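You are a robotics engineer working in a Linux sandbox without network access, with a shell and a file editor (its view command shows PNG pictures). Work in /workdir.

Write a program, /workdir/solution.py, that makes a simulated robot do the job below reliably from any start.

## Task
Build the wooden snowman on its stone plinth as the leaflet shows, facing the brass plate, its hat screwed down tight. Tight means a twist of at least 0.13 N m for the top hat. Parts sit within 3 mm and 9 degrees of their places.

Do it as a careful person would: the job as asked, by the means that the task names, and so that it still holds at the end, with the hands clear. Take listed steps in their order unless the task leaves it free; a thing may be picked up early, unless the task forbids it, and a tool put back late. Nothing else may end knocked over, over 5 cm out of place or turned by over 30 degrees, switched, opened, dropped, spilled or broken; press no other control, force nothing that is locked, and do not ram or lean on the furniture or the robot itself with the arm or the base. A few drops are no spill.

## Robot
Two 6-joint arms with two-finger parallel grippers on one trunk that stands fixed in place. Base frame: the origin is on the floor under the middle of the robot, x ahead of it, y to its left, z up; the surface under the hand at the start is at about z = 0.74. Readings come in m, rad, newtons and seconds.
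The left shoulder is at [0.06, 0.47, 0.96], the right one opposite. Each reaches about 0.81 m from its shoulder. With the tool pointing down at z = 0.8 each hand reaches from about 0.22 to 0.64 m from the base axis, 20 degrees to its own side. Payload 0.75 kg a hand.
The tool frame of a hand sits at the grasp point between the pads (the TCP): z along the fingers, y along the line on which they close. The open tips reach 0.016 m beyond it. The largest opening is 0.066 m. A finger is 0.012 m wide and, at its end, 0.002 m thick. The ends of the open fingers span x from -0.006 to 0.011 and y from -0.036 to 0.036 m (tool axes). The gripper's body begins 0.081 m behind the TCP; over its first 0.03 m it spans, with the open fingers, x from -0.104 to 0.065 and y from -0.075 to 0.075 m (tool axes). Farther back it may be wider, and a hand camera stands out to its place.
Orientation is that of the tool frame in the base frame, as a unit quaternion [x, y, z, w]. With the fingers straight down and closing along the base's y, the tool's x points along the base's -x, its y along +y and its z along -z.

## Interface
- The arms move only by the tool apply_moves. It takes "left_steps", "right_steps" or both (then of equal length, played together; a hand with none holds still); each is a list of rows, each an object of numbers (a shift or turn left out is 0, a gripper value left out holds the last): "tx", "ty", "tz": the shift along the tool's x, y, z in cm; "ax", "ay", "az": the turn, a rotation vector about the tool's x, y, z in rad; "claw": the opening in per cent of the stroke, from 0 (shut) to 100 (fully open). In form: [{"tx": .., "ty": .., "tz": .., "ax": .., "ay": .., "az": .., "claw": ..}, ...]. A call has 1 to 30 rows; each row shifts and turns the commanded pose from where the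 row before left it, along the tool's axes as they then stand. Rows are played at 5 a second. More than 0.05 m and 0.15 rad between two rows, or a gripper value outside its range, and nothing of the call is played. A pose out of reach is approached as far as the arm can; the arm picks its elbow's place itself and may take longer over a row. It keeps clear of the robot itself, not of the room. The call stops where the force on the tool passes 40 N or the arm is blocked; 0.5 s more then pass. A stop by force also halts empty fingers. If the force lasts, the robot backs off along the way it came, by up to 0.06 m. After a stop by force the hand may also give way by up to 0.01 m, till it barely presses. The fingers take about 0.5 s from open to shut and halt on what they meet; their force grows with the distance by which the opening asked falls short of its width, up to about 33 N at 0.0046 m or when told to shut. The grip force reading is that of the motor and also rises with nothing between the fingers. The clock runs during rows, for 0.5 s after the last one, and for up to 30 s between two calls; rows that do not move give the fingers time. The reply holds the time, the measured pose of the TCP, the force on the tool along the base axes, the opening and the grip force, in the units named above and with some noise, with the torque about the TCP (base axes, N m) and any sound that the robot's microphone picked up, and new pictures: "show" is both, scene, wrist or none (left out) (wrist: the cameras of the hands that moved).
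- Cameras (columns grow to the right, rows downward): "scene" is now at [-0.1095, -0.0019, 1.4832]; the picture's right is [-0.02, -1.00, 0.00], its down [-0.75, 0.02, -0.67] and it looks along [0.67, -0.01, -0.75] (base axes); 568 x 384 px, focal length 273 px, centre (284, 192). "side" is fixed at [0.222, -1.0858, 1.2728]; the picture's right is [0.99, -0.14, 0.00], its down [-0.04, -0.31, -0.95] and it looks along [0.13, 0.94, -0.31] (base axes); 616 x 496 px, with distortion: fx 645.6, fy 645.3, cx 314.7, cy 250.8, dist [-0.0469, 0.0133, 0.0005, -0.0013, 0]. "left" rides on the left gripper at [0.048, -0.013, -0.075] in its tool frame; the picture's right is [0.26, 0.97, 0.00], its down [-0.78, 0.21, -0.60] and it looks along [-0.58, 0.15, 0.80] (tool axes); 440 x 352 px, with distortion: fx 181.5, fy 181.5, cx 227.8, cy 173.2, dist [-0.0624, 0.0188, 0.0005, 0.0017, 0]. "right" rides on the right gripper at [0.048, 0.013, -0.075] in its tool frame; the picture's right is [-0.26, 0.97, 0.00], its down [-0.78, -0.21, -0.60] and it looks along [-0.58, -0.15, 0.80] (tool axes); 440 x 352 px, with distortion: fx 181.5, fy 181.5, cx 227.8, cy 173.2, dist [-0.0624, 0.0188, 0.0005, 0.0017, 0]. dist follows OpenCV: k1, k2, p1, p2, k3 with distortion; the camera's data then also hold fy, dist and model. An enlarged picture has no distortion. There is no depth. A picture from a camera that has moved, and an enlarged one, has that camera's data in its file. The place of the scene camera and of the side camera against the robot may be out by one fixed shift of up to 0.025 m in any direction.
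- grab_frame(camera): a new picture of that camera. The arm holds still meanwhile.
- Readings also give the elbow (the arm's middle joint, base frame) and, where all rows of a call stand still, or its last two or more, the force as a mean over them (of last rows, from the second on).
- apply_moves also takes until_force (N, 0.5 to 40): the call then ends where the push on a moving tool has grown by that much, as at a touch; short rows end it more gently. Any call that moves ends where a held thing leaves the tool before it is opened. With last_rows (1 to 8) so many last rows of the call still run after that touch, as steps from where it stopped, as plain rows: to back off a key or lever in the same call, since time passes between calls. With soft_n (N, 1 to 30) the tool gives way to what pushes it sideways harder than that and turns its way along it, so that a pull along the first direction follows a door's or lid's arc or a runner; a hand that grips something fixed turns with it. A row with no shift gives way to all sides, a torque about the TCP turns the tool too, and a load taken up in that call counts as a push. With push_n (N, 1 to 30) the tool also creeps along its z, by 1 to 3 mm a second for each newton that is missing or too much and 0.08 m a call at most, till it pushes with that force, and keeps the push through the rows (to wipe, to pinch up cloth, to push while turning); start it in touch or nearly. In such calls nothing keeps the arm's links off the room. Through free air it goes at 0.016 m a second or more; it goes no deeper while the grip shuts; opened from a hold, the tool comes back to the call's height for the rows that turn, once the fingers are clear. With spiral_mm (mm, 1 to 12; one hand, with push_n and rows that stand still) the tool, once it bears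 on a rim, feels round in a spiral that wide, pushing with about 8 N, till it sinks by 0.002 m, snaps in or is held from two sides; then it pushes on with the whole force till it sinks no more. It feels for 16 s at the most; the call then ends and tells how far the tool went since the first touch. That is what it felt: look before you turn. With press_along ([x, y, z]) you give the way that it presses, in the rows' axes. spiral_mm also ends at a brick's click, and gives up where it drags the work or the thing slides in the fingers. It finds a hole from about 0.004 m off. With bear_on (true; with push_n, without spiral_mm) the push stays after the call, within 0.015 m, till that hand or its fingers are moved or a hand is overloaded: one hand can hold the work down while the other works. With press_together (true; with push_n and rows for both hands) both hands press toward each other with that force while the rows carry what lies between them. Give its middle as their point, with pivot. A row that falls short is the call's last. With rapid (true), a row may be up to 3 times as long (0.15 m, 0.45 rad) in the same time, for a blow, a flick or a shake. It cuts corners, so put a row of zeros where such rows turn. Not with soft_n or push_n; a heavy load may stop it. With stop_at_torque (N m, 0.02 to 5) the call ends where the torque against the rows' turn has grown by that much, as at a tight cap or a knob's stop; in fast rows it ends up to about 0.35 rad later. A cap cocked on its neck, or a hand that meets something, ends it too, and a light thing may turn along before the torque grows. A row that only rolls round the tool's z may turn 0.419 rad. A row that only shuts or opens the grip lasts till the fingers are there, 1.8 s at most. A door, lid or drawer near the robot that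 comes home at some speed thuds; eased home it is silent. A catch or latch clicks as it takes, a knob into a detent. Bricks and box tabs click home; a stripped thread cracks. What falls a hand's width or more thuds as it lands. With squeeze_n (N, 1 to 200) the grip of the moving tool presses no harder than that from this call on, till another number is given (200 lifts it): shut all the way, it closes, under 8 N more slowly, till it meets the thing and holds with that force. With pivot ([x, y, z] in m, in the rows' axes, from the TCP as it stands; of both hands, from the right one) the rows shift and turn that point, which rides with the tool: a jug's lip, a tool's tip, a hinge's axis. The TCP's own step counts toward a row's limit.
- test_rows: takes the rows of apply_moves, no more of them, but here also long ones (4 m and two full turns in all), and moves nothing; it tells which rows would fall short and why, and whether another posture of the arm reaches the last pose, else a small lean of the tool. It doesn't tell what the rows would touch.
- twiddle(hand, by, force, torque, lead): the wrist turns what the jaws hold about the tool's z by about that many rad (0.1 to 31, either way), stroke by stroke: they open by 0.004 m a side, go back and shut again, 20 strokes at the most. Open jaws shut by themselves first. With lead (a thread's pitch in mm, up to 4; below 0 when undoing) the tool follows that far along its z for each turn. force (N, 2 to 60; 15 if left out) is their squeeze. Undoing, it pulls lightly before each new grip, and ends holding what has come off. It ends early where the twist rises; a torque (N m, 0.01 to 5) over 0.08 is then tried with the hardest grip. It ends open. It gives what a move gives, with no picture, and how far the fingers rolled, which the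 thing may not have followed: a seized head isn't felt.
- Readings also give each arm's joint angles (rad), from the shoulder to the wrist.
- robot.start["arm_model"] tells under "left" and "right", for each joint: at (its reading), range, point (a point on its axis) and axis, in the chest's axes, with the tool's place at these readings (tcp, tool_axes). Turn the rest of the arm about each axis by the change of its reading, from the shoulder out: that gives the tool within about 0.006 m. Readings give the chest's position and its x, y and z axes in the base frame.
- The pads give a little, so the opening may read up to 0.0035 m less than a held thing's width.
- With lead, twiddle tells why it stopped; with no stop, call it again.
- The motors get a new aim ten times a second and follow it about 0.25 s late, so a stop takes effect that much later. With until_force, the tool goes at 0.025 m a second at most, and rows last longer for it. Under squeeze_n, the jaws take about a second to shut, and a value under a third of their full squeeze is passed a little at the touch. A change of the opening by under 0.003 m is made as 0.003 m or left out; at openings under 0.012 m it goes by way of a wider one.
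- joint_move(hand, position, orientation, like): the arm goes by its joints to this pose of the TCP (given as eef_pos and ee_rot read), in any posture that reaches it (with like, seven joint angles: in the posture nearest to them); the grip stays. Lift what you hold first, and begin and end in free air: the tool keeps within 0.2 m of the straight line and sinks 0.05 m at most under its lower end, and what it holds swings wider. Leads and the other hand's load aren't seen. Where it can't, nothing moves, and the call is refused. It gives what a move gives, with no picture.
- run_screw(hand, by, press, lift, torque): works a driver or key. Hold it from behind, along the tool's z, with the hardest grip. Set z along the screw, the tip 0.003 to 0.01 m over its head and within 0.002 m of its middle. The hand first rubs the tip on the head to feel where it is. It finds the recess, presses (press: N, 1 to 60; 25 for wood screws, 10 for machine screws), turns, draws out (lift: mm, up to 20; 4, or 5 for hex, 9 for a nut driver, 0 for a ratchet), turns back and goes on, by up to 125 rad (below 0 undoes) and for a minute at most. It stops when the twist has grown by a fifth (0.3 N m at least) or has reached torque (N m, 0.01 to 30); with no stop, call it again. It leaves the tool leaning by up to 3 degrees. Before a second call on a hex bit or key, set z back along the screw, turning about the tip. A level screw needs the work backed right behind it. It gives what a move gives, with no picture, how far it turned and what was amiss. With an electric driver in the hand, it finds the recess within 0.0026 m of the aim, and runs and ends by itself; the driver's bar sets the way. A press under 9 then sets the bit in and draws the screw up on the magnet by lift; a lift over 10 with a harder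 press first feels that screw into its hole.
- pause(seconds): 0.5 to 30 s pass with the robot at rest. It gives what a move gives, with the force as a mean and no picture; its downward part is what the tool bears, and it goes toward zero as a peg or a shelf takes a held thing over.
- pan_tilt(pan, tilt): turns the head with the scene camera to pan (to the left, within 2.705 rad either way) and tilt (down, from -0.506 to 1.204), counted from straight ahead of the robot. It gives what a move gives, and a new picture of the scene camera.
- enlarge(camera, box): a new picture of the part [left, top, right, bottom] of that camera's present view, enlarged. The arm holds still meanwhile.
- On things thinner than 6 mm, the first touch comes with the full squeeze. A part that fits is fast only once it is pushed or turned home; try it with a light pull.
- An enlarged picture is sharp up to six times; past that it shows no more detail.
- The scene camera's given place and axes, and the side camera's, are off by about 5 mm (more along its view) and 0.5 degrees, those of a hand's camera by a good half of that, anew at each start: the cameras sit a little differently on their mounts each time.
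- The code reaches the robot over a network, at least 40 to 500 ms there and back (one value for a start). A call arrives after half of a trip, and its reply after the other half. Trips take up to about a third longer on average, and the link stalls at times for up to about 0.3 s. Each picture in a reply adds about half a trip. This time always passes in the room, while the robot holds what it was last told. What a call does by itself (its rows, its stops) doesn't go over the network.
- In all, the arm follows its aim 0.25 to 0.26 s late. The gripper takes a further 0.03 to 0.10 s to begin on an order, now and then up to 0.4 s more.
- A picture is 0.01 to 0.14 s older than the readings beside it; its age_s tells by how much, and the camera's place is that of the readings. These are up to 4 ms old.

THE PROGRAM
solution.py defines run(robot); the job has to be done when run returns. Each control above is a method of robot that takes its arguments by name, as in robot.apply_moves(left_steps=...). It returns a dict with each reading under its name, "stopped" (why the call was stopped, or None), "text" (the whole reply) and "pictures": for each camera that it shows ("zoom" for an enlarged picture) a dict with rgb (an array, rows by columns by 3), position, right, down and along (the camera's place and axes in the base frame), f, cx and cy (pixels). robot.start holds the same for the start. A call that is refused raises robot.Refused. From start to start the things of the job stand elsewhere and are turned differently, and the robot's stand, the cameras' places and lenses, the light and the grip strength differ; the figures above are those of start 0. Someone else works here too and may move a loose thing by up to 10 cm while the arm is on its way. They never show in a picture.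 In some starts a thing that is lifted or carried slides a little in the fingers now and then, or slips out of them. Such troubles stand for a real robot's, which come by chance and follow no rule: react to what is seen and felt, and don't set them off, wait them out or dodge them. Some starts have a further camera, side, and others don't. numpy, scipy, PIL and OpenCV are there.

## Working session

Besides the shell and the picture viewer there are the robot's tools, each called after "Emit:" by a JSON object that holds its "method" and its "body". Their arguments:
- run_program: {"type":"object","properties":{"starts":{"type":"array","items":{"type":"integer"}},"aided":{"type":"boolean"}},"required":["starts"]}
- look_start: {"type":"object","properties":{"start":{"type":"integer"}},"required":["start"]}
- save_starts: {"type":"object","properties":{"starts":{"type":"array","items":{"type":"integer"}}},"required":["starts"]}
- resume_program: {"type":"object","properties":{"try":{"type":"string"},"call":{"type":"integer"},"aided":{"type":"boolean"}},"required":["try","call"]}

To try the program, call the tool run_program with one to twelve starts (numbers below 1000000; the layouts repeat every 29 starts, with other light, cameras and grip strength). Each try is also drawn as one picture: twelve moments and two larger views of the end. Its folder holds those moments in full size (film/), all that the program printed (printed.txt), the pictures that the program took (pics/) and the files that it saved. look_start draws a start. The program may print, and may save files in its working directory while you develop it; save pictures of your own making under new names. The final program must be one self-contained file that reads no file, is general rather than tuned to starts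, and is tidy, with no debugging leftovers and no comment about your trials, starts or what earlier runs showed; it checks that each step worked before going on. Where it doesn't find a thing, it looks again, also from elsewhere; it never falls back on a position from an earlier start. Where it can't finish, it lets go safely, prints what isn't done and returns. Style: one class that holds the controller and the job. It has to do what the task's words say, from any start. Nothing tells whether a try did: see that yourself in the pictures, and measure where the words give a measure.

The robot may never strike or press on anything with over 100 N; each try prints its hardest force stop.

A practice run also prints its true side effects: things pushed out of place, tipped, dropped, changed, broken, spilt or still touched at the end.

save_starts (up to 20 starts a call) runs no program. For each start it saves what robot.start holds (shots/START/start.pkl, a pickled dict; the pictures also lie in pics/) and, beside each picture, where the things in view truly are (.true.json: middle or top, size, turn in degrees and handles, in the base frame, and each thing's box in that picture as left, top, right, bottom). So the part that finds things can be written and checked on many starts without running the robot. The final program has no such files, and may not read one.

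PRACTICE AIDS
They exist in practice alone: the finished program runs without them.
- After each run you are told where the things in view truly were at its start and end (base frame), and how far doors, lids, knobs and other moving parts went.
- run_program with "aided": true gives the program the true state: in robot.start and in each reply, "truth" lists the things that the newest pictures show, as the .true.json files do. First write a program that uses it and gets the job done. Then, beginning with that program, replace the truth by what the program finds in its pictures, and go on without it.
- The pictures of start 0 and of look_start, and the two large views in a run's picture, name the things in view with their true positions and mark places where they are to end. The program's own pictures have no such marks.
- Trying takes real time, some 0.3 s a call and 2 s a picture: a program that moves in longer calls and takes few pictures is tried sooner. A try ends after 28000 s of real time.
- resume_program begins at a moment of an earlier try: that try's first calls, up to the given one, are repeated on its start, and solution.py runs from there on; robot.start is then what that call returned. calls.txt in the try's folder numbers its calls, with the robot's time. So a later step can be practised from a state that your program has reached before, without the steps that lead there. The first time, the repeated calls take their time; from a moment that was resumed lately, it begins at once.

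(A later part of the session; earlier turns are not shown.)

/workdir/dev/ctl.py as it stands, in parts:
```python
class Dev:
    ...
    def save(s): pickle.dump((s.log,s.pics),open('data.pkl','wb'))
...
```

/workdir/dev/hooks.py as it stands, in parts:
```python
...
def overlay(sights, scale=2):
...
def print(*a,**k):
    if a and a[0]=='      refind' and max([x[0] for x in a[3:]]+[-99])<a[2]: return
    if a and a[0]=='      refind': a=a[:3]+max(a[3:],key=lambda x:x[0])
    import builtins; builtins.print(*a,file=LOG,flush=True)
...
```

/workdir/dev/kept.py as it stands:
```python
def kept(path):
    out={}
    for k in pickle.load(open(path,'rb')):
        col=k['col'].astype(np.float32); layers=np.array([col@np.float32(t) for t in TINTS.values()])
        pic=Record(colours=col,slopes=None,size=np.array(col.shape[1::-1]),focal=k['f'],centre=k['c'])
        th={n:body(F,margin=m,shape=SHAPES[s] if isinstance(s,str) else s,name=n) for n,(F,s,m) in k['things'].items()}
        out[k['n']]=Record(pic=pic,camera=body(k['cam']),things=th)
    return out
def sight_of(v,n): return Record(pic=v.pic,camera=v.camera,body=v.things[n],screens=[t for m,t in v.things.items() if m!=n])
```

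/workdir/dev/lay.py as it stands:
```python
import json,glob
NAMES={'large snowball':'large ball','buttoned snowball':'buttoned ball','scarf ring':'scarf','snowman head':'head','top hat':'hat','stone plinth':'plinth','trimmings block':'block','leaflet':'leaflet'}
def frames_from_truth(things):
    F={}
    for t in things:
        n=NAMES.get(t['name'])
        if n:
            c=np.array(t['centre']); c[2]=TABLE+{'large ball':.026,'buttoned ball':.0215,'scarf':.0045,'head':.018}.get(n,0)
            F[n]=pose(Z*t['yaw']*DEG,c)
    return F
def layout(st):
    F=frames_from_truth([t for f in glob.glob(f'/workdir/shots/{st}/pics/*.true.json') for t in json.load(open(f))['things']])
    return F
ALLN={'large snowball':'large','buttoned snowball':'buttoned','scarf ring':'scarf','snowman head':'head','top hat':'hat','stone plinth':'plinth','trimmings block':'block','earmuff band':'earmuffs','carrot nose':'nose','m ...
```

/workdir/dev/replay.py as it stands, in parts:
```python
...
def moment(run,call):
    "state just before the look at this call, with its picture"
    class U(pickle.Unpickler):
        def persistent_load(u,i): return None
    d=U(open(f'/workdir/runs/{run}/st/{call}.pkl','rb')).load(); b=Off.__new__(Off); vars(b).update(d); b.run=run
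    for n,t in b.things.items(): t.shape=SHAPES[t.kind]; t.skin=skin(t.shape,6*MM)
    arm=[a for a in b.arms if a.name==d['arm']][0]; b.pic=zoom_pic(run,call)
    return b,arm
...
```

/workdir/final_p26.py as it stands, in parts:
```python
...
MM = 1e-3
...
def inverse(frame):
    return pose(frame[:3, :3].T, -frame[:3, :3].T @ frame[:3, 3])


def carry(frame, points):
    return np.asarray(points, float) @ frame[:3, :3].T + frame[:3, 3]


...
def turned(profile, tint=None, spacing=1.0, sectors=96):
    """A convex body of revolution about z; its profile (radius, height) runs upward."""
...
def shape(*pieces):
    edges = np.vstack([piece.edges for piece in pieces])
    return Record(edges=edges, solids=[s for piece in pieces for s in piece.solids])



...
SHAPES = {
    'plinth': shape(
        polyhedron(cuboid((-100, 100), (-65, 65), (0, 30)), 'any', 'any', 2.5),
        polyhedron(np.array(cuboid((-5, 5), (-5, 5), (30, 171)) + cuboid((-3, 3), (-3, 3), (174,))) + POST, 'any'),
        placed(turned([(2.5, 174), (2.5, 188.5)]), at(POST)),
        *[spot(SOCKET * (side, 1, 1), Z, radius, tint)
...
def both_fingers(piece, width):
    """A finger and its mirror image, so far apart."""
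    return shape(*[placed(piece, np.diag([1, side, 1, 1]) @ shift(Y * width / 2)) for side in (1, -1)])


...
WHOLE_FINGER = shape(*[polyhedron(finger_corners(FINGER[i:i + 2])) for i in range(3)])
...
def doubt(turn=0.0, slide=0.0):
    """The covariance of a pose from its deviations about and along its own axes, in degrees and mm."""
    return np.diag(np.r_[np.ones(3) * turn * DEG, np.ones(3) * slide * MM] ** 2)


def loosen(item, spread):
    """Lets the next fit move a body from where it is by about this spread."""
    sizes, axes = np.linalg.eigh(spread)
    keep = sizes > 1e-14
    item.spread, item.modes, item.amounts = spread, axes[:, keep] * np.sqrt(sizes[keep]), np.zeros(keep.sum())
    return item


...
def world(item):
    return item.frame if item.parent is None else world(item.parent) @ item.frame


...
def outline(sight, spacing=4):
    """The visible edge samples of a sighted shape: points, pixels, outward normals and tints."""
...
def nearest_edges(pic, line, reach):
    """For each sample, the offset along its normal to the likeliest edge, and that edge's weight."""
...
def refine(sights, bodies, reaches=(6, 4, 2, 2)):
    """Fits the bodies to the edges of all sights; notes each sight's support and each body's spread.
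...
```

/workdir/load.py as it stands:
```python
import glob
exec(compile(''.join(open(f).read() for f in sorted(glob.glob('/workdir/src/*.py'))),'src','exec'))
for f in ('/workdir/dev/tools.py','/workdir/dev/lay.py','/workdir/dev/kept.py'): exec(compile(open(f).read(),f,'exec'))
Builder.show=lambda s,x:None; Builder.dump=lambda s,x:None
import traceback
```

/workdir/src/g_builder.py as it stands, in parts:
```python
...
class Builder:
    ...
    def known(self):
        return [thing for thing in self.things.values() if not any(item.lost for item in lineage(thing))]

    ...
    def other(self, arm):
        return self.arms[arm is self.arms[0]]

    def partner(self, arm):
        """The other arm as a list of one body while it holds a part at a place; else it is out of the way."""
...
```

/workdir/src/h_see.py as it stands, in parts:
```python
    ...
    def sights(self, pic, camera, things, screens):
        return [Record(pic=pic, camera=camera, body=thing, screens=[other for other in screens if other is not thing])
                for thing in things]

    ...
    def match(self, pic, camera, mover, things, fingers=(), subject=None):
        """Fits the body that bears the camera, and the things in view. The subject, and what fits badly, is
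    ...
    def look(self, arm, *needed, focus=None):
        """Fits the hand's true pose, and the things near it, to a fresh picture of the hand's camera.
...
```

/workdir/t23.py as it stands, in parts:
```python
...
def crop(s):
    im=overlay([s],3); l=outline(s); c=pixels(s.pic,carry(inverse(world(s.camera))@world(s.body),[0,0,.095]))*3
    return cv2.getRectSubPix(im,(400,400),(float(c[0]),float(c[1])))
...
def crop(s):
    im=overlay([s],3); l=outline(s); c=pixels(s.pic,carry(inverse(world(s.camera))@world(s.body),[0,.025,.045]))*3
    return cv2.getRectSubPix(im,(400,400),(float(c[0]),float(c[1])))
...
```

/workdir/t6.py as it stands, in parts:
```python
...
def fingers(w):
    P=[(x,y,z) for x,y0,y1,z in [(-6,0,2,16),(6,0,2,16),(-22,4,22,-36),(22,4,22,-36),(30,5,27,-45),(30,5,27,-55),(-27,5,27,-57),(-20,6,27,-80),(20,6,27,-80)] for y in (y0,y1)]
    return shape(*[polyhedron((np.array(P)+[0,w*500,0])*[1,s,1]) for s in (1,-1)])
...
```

View /workdir/m.png

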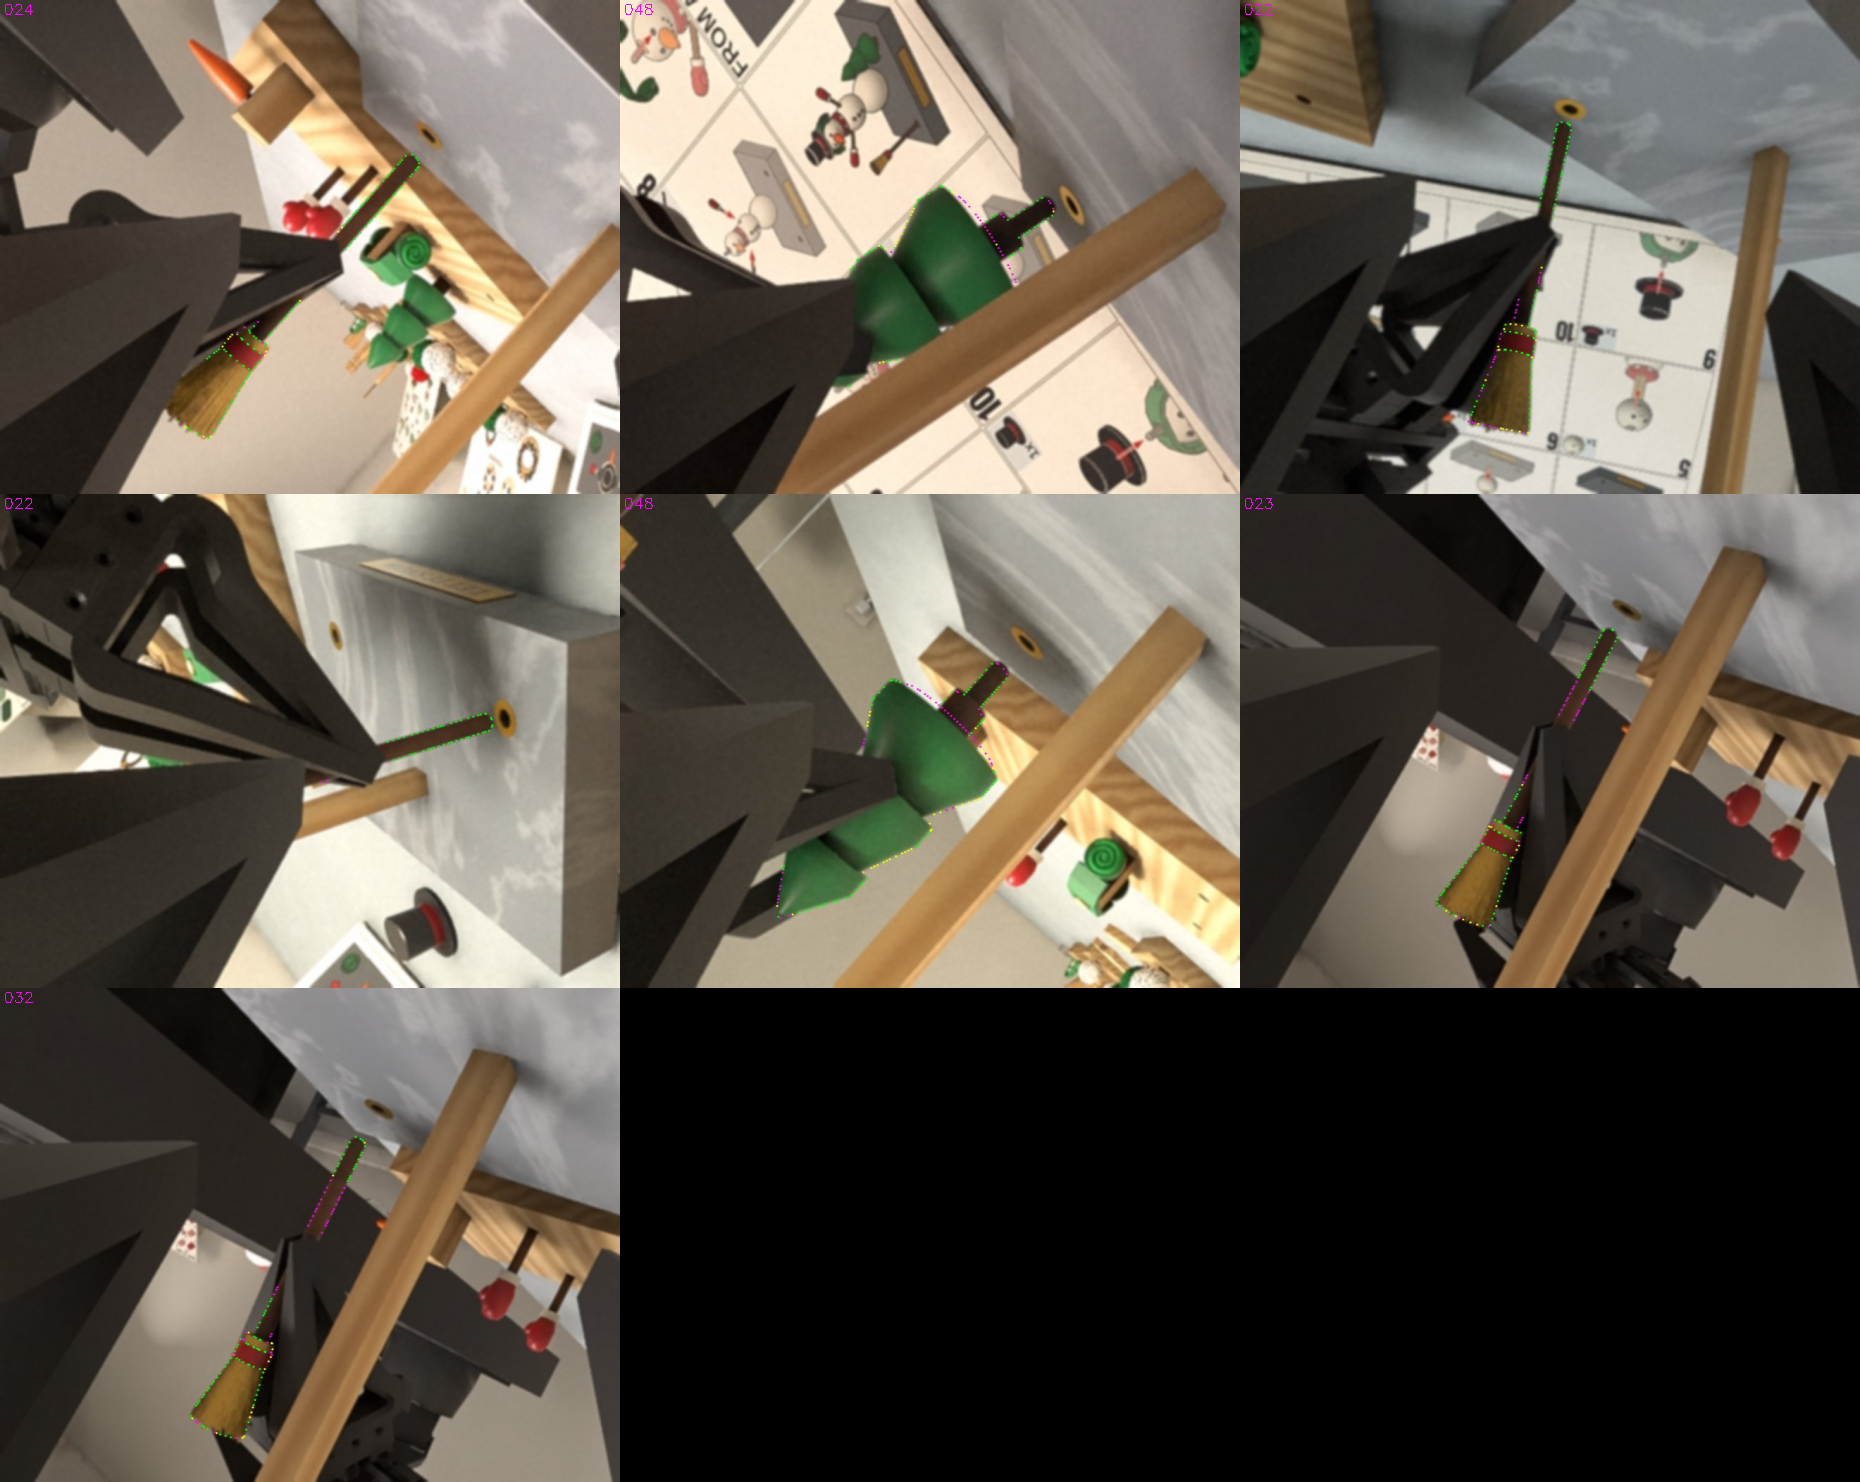

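```bash
cd /workdir && grep -n -i "tree" -A4 src/c_parts.py | head -30; grep -n "^def lathe" -A22 src/b_shapes.py | head -40; python3 - <<'E'
from PIL import Image
a=Image.open('/workdir/runs/051_start94/ov/048.jpg'); b=Image.open('/workdir/runs/051_start104/ov/048.jpg'); print(a.size)
w,h=a.size
A=a.crop((int(w*.2),int(h*.28),int(w*.7),int(h*.9))).resize((900,900)); B=b.crop((int(w*.3),int(h*.3),int(w*.8),int(h*.92))).resize((900,900))
m=Image.new('RGB',(1800,900)); m.paste(A,(0,0)); m.paste(B,(900,0)); m.save('/workdir/m.png')
E
```

```text
59:    'tree': shape(
60-        turned([(2.2, 0), (3, 1), (3, 15)], 'dark'), turned([(6, 15), (6, 23.8)], 'dark'),
61-        turned([(17, 23.8), (20.8, 26.1), (20.8, 33.4), (12.6, 48.4)], 'green'),
62-        turned([(13.2, 48.4), (16.2, 50.2), (16.2, 57.3), (9.6, 73)], 'green'),
63-        turned([(9.3, 73), (11.6, 74.2), (11.6, 81), (.9, 99)], 'green')),
--
120:    'tree': part('tree', grips(77.5, 23.2, range(-10, 81, 10), best=35) + grips(54, 32.4, range(-10, 81, 10), best=35),
121-                 at(SOCKET - 15 * Z), 15, ROUND, hole(at((35, 80, 24)), 15), 15, drops=(2,)),
122-    'broom': part('broom', grips(50, 5.8, range(40, 101, 10), 9, best=55) + grips(50, 5.8, (60, 80), 12, 60, 4)
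123-                  + grips(90.8, 13, (20, 30, 40), best=35, cost=2) + grips(90.8, 13, range(50, 101, 10), best=50, cost=7)
124-                  + grips(90.8, 13, range(-90, -49, 10), best=-70, cost=7),
--
127:UPRIGHT_HOLES = [PARTS[name].home for name in ('left arm', 'right arm', 'tree', 'broom')] + [
128-    hole(at(SOCKET * (side, 1, 1)), 18, 'plinth') for side in (1, -1)]
129-STANDS = {'plinth': 2, 'block': 0, 'leaflet': 0, 'large': 26, 'buttoned': 21.5, 'head': 18, 'scarf': 4.5, 'hat': 0}
130:LIES = {'nose': [(92.4, 0)], 'arm': [(85, 0), (85, 180)], 'broom': [(86.2, 0)], 'tree': [(100.9, 0)],
131-        'hat': [(108.3, 0)], 'earmuffs': [(93, 90), (93, -90)]}
132-
133-
134-def standing(kind, x, y, turn=0.0):
(880, 702)
```

View /workdir/m.png

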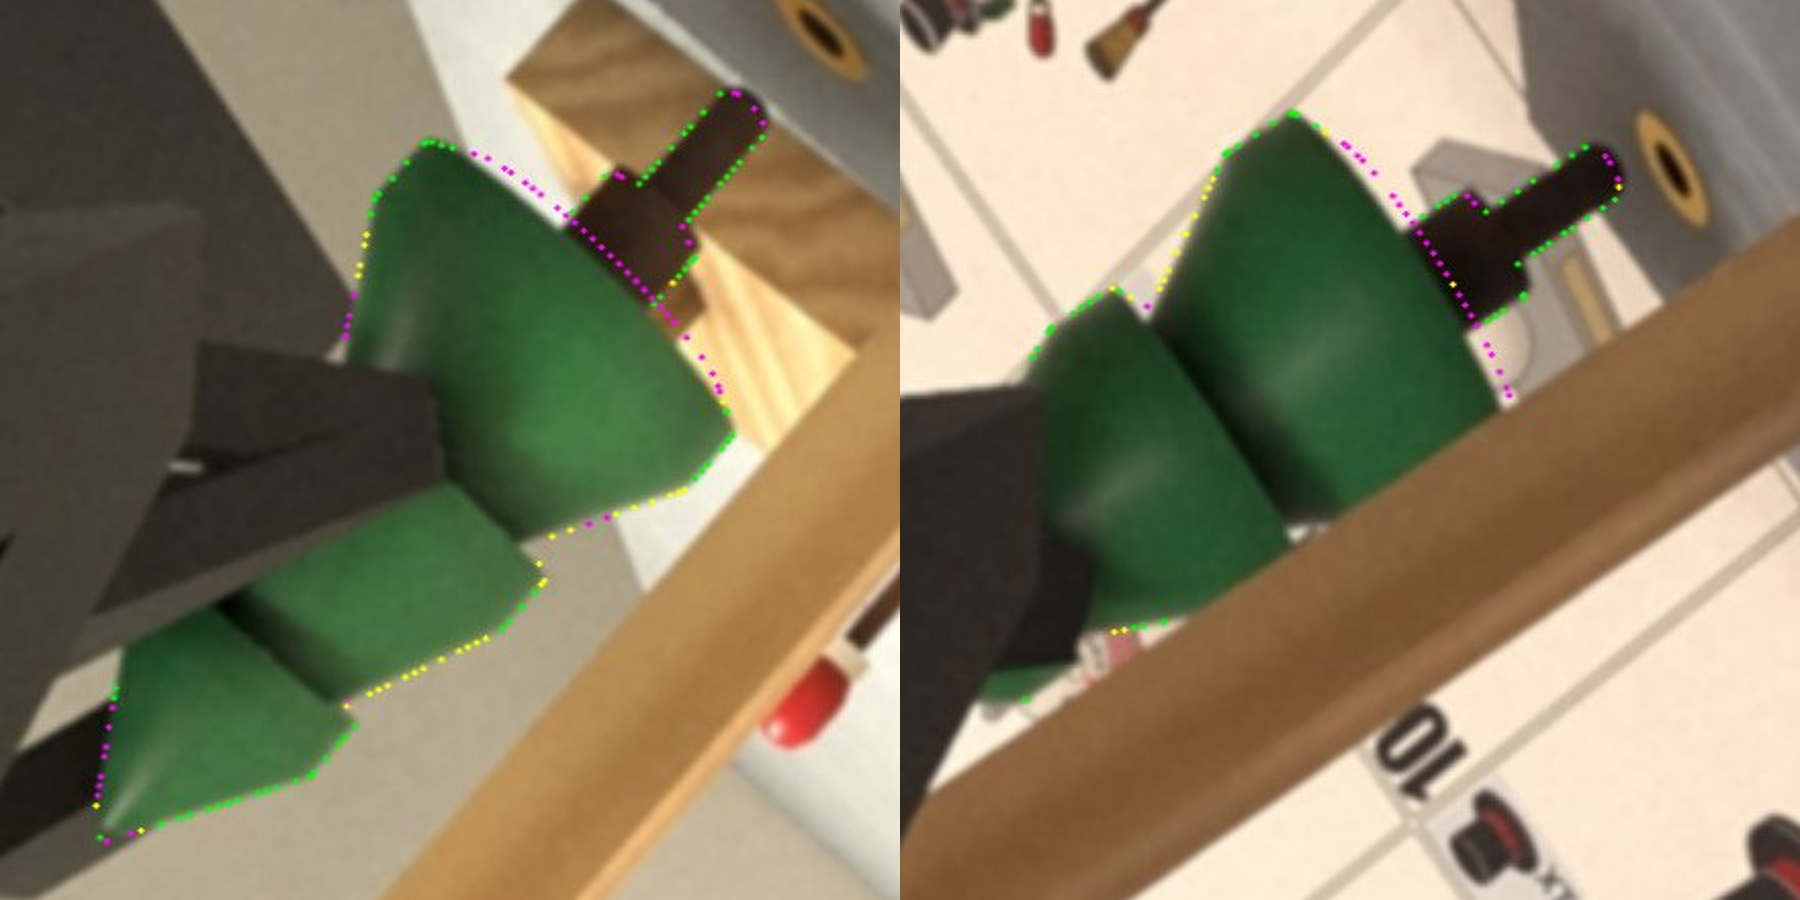

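```bash
cd /workdir && cat > /tmp/tree.py <<'E'
exec(open('/workdir/load.py').read()); exec(open('/workdir/dev/replay.py').read())
import re
def mk(dz=0):
    return shape(turned([(2.2, 0), (3, 1), (3, 15)], 'dark'), turned([(6, 15), (6, 26.5)], 'dark'),
        turned([(20.8, 26.5), (20.8, 33.8), (11.8, 50.6)], 'green'),
        turned([(16.2, 50.6), (16.2, 57.6), (8.8, 74.6)], 'green'),
        turned([(11.6, 74.6), (11.6, 81.2), (.6, 99)], 'green'))
SHAPES['tree']=mk()
ims=[]
for run in ('051_start94','051_start104'):
    L=open(f'runs/{run}/log.txt').read().split('\n'); i=[k for k,l in enumerate(L) if l.startswith('CROSS tree')][0]
    call=int(re.match(r'  \[\d+ c(\d+)\]',L[i-1])[1])
    b,arm=moment(run,call); o=b.other(arm); o.fingers.shape=both_fingers(WHOLE_FINGER,o.width)
    b.look(arm); t=b.things['tree']; t.trust=1
    s=b.sights(b.pic,arm.camera,[t],[*b.known(),arm.fingers,*b.partner(arm)])[0]
    refine([s],[loosen(t,doubt(1,1))]); l=outline(s,2); off,w=nearest_edges(s.pic,l,4)
    mm=off*carry(inverse(world(arm.camera))@world(t),l.points)[:,2]/s.pic.focal/MM; z=l.points[:,2]/MM
    print(run,s.support)
    for a,c in ((-1,.5),(.5,14.5),(14.5,15.5),(15.5,26),(26,27),(27,34),(34,42),(42,50),(50,51),(51,58),(58,66),(66,74),(74,75),(75,81.5),(81.5,90),(90,100)):
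        k=(z>a)&(z<=c)&(w>.3)
        if k.any(): print('  ',a,c,k.sum(),np.median(mm[k]).round(2),end=';')
    print(); ims.append(overlay([s]))
cv2.imwrite('m.png',np.hstack([cv2.resize(i,(880,702)) for i in ims]))
E
python3 /tmp/tree.py
```

```text
051_start94 0.9295774647887324
   -1 0.5 9 0.09;   0.5 14.5 27 -0.13;   14.5 15.5 13 0.17;   15.5 26 15 -0.23;   26 27 39 -0.17;   27 34 14 -0.01;   34 42 18 -0.21;   42 50 14 -0.53;   50 51 6 -0.01;   51 58 7 -0.28;   58 66 9 -0.18;   66 74 9 -0.17;   74 75 6 -0.11;   75 81.5 7 -0.26;   81.5 90 14 0.08;   90 100 20 0.41;
051_start104 0.9797979797979798
   -1 0.5 7 0.1;   0.5 14.5 28 -0.11;   14.5 15.5 9 0.17;   15.5 26 16 -0.13;   26 27 28 -0.13;   27 34 8 -0.0;   34 42 9 -0.17;   42 50 11 -0.32;   50 51 4 -0.08;   51 58 8 -0.03;   58 66 5 0.08;   66 74 6 0.0;   75 81.5 2 -0.08;
```

```bash
cd /workdir; wc -l src/*.py; cat mk.sh; sed -n 50,75p src/c_parts.py; cat src/k_job.py
```

```text
    76 src/a_geom.py
   176 src/b_shapes.py
   168 src/c_parts.py
   328 src/d_fit.py
    76 src/e_arm.py
    74 src/f_plan.py
   203 src/g_builder.py
   178 src/h_see.py
   113 src/h_tsurvey.py
   212 src/i_plan.py
   273 src/j_hands.py
   190 src/k_job.py
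  2067 total
#!/bin/bash
cd /workdir; if [ -z "$1" ]; then cat src/*.py | grep -v '#D$' > solution.py; else cat src/*.py dev/hooks.py dev/$1.py > solution.py; fi; python3 -c "import ast;ast.parse(open('/workdir/solution.py').read())"
        turned([(4.4, 40.4), (7.05, 47), (7.05, 57.1), (5, 61.75), (1, 64)], 'red'),
        placed(oval(3.05, 5.1, 'red'), at((0, -7.9, 51), 28 * X))),
    'nose': shape(
        turned([(2, 0), (2.7, 1), (2.7, 10)], 'any'),
        turned([(6.1, 10), (6.4, 12), (5.9, 24), (1.6, 42)], 'red')),
    'broom': shape(
        turned([(2.2, 0), (2.9, 1), (2.9, 84.2)], 'dark'), turned([(5.7, 84.2), (5.7, 87.3)], 'any'),
        turned([(6.45, 87.3), (6.45, 93.9)], 'red'), ribbon(6.45, 87.3, 93.9, 'red'),
        turned([(6.25, 93.9), (10.8, 120.7)], 'any')),
    'tree': shape(
        turned([(2.2, 0), (3, 1), (3, 15)], 'dark'), turned([(6, 15), (6, 23.8)], 'dark'),
        turned([(17, 23.8), (20.8, 26.1), (20.8, 33.4), (12.6, 48.4)], 'green'),
        turned([(13.2, 48.4), (16.2, 50.2), (16.2, 57.3), (9.6, 73)], 'green'),
        turned([(9.3, 73), (11.6, 74.2), (11.6, 81), (.9, 99)], 'green')),
}


ROUND = 24
SPINS = np.array([pose(Z * step * 2 * np.pi / ROUND) for step in range(ROUND)])


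def grips(height, width, leans, depth=8, best=15, cost=0.0, spins=range(ROUND), aside=0):
    """Ways to pinch a part's axis at a height, `depth` beyond the TCP, from each side of it.

    A lean tips the tool from along the axis (0) so that its camera looks at the part's lower end."""
    barred = np.where(np.isin(range(ROUND), spins), 0, np.inf)
    # ------------------------------------------------------------ the job

    def use(self, arm):
        if not self.partner(arm):
            self.park(self.other(arm))

    def prepare(self):
        """Finds the things, and how far each arm's readings are off."""
        if self.head is None:
            self.survey()
            for arm in self.arms:
                self.calibrate_camera(arm)
        for name in ('plinth', 'block'):
            if self.things[name].lost:
                self.seek_by_hand(self.things[name])
        middle = (world(self.things['plinth'])[:3, 3] + world(self.things['block'])[:3, 3]) / 2
        for arm in self.arms:
            toward = unit((shoulder(arm.side) - middle) * (1, 1, 0))
            for aside, turn in ((.05, 0), (.1, -50)):
                rays = cone(unit(Z + .45 * rot(Z * turn * arm.side * DEG) @ toward))
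                if self.vantage(middle + Y * arm.side * aside, rays, .36, [arm]):
                    self.look(arm)
        offset = np.mean([arm.error[6:] for arm in self.arms], axis=0) * (1, 1, 0)
        print('offset', offset, [arm.error for arm in self.arms])  #D
        for item in [self.head] + [thing for thing in self.known() if thing.parent is None]:
            item.frame = shift(-offset) @ item.frame
        self.bare -= offset
        for arm in self.arms:
            arm.error[6:] -= offset
            arm.hand.frame = self.true_tool(arm, arm.joints)
        return True

    def seated(self, thing):
        """Whether a part is at its place; the hat may still be up on its thread."""
        off = self.misfit(thing)[0]
        if thing.kind == 'hat' and not self.tight:
            off[5] = max(off[5] - PARTS['hat'].drops[0], 0)
        print('MISFIT', thing.name, off / np.repeat([DEG, MM], 3))  #D
        turn = (5 if thing.kind == 'arm' else 7) * DEG
        return np.linalg.norm(off[:2]) < 7 * DEG and abs(off[2]) < turn and np.linalg.norm(off[3:]) < 2.2 * MM

    def free(self, arm):
        """Takes a hand back from where its work has failed; with its part, unless that has slipped home or out."""
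        thing, place = arm.held, arm.place
        if thing and place and twist(self.seat(place), world(thing))[5] < place.entry - 6 * MM and self.slipped(arm):
            self.release(arm, place)
        elif thing and arm.width < 1.5 * MM:
            print('DROPPED', thing.name)  #D
            self.lose(thing)
        elif thing and place:
            arm.place = None
            self.play(arm, self.line(arm, self.seat(place, place.entry + 2 * HOVER) @ inverse(thing.frame), 4 * MM))
        if not arm.held and self.room(arm, arm.joints, self.solids()) < 15 * MM:
            self.claw(arm, opening(arm.width))
            self.glide(arm, arm.hand.frame @ shift(-Z * STANDOFF))

    def recover(self):
        """Frees the hands after a step has failed, and sees anew where everything is.
        A part that was missed again and again is given up for lost."""
        for arm in self.arms:
            if self.partner(arm):
                self.park(arm)
        for arm in self.arms:
            self.free(arm)
            if arm.held and (arm.held.askew or arm.held.misses > 3):
                self.set_down(arm)
        for thing in self.known():
            if thing.misses > 3:
                self.lose(thing)
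        self.survey()

    def slipped(self, arm):
        return arm.width < max(arm.held.girth - 4 * MM, 1.5 * MM)

    def advance(self, thing):
        """Takes the next step toward having a part at its place. Tells whether it is there."""
        holder = next((arm for arm in self.arms if arm.held is thing), None)
        lost = [other for other in self.things.values() if other.lost and other.kind != 'leaflet']
        if any(other.amiss for other in self.known() if other.parent is None):
            self.survey()
        elif thing.amiss and not holder:
            self.inspect(thing)
        elif lost:
            self.seek_by_hand(lost[0])
        elif holder:
            place = self.choose_place(holder)
            self.enter(holder, place)
            self.push_home(holder, place)
            thing.sake = None
            self.release(holder, place)
        elif thing.stirred:
            self.make_way(thing)
        elif not self.entered(thing):
            self.inspect(thing)
            if not thing.lost:
                arm, grip = self.choose_grip(thing)
                self.grasp(arm, thing, grip)
                self.lift(arm)
        elif not self.seated(thing):
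            self.adjust(thing)
        elif thing.kind == 'hat' and not self.tight:
            self.screw(thing)
        else:
            return True
        return False

    def persist(self, step, *arguments):
        """Repeats a step till it tells that its work is done, and starts afresh when it fails."""
        failures = []
        for _ in range(50):
            self.failures = len(failures)
            try:
                if self.shaken:
                    self.recover()
                self.shaken = False
                if step(*arguments):
                    return
            except (Trouble, ValueError, self.robot.Refused) as trouble:
                print(f'Starting afresh: {trouble}.')
                print(traceback.format_exc() if not isinstance(trouble, Trouble) else '')  #D
                self.shaken, failures = True, failures + [trouble]
                if len(failures) > 11:
                    break
        raise Trouble(failures[-1] if failures else 'the work does not get on')

    def make_way(self, thing):
        """Moves what would keep a loose part from being taken in its turn."""
        thing.stirred = False
        mover = thing.name in PARTS and thing.parent is None and not thing.sake and self.choose_mover(thing)
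        if mover:
            self.persist(lambda: not mover.sake or self.advance(mover))

    def mount(self, name):
        self.persist(self.advance, self.things[name])

    def confirm(self):
        """Looks whether the mittens have rolled in their loose holes, and sets them right. Tells whether both were."""
        self.rounds += 1
        mittens = [self.things[name] for name in ('left arm', 'right arm')]
        for thing in mittens:
            thing.spread = thing.spread + doubt(8 * Z)
            self.inspect(thing)
        rolled = [thing for thing in mittens if not self.seated(thing)]
        for thing in rolled:
            self.mount(thing.name)
        return not rolled or self.rounds > 8

    def build(self):
        self.persist(self.prepare)
        *snowman, tree, broom = PARTS
        for name in snowman:
            for thing in self.known():
                self.make_way(thing)
            self.mount(name)
            if name == 'right arm':
                self.persist(self.confirm)
            self.dump(name)  #D
        for name in sorted((tree, broom), key=lambda name: -self.direct_cost(self.things[name])):
            self.mount(name)
            self.dump(name)  #D
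        self.persist(self.confirm)
        for name in PARTS:
            self.mount(name)

    def withdraw(self):
        """Lays down whatever the hands still hold, and parks them. Tells that this is done."""
        for arm in self.arms:
            self.free(arm)
            if arm.held:
                self.set_down(arm)
        for arm in self.arms:
            self.park(arm)
        return True

    def work(self):
        """Does the job as far as it can, takes the hands clear, and says what is left."""
        for stage in (self.build, lambda: self.persist(self.withdraw)):
            try:
                self.shaken = False
                stage()
            except Trouble as trouble:
                print(f'Giving up: {trouble}.')
        known = [thing.name for thing in self.known()]
        left = [f'{name} not in place' for name in PARTS if name not in known or not self.seated(self.things[name])]
        left += [] if self.tight else ['hat not screwed tight']
        print('Not done: ' + '; '.join(left) + '.' if left else 'The snowman is built and its hat is tight.')


def run(robot):
    Builder(robot).work()
```

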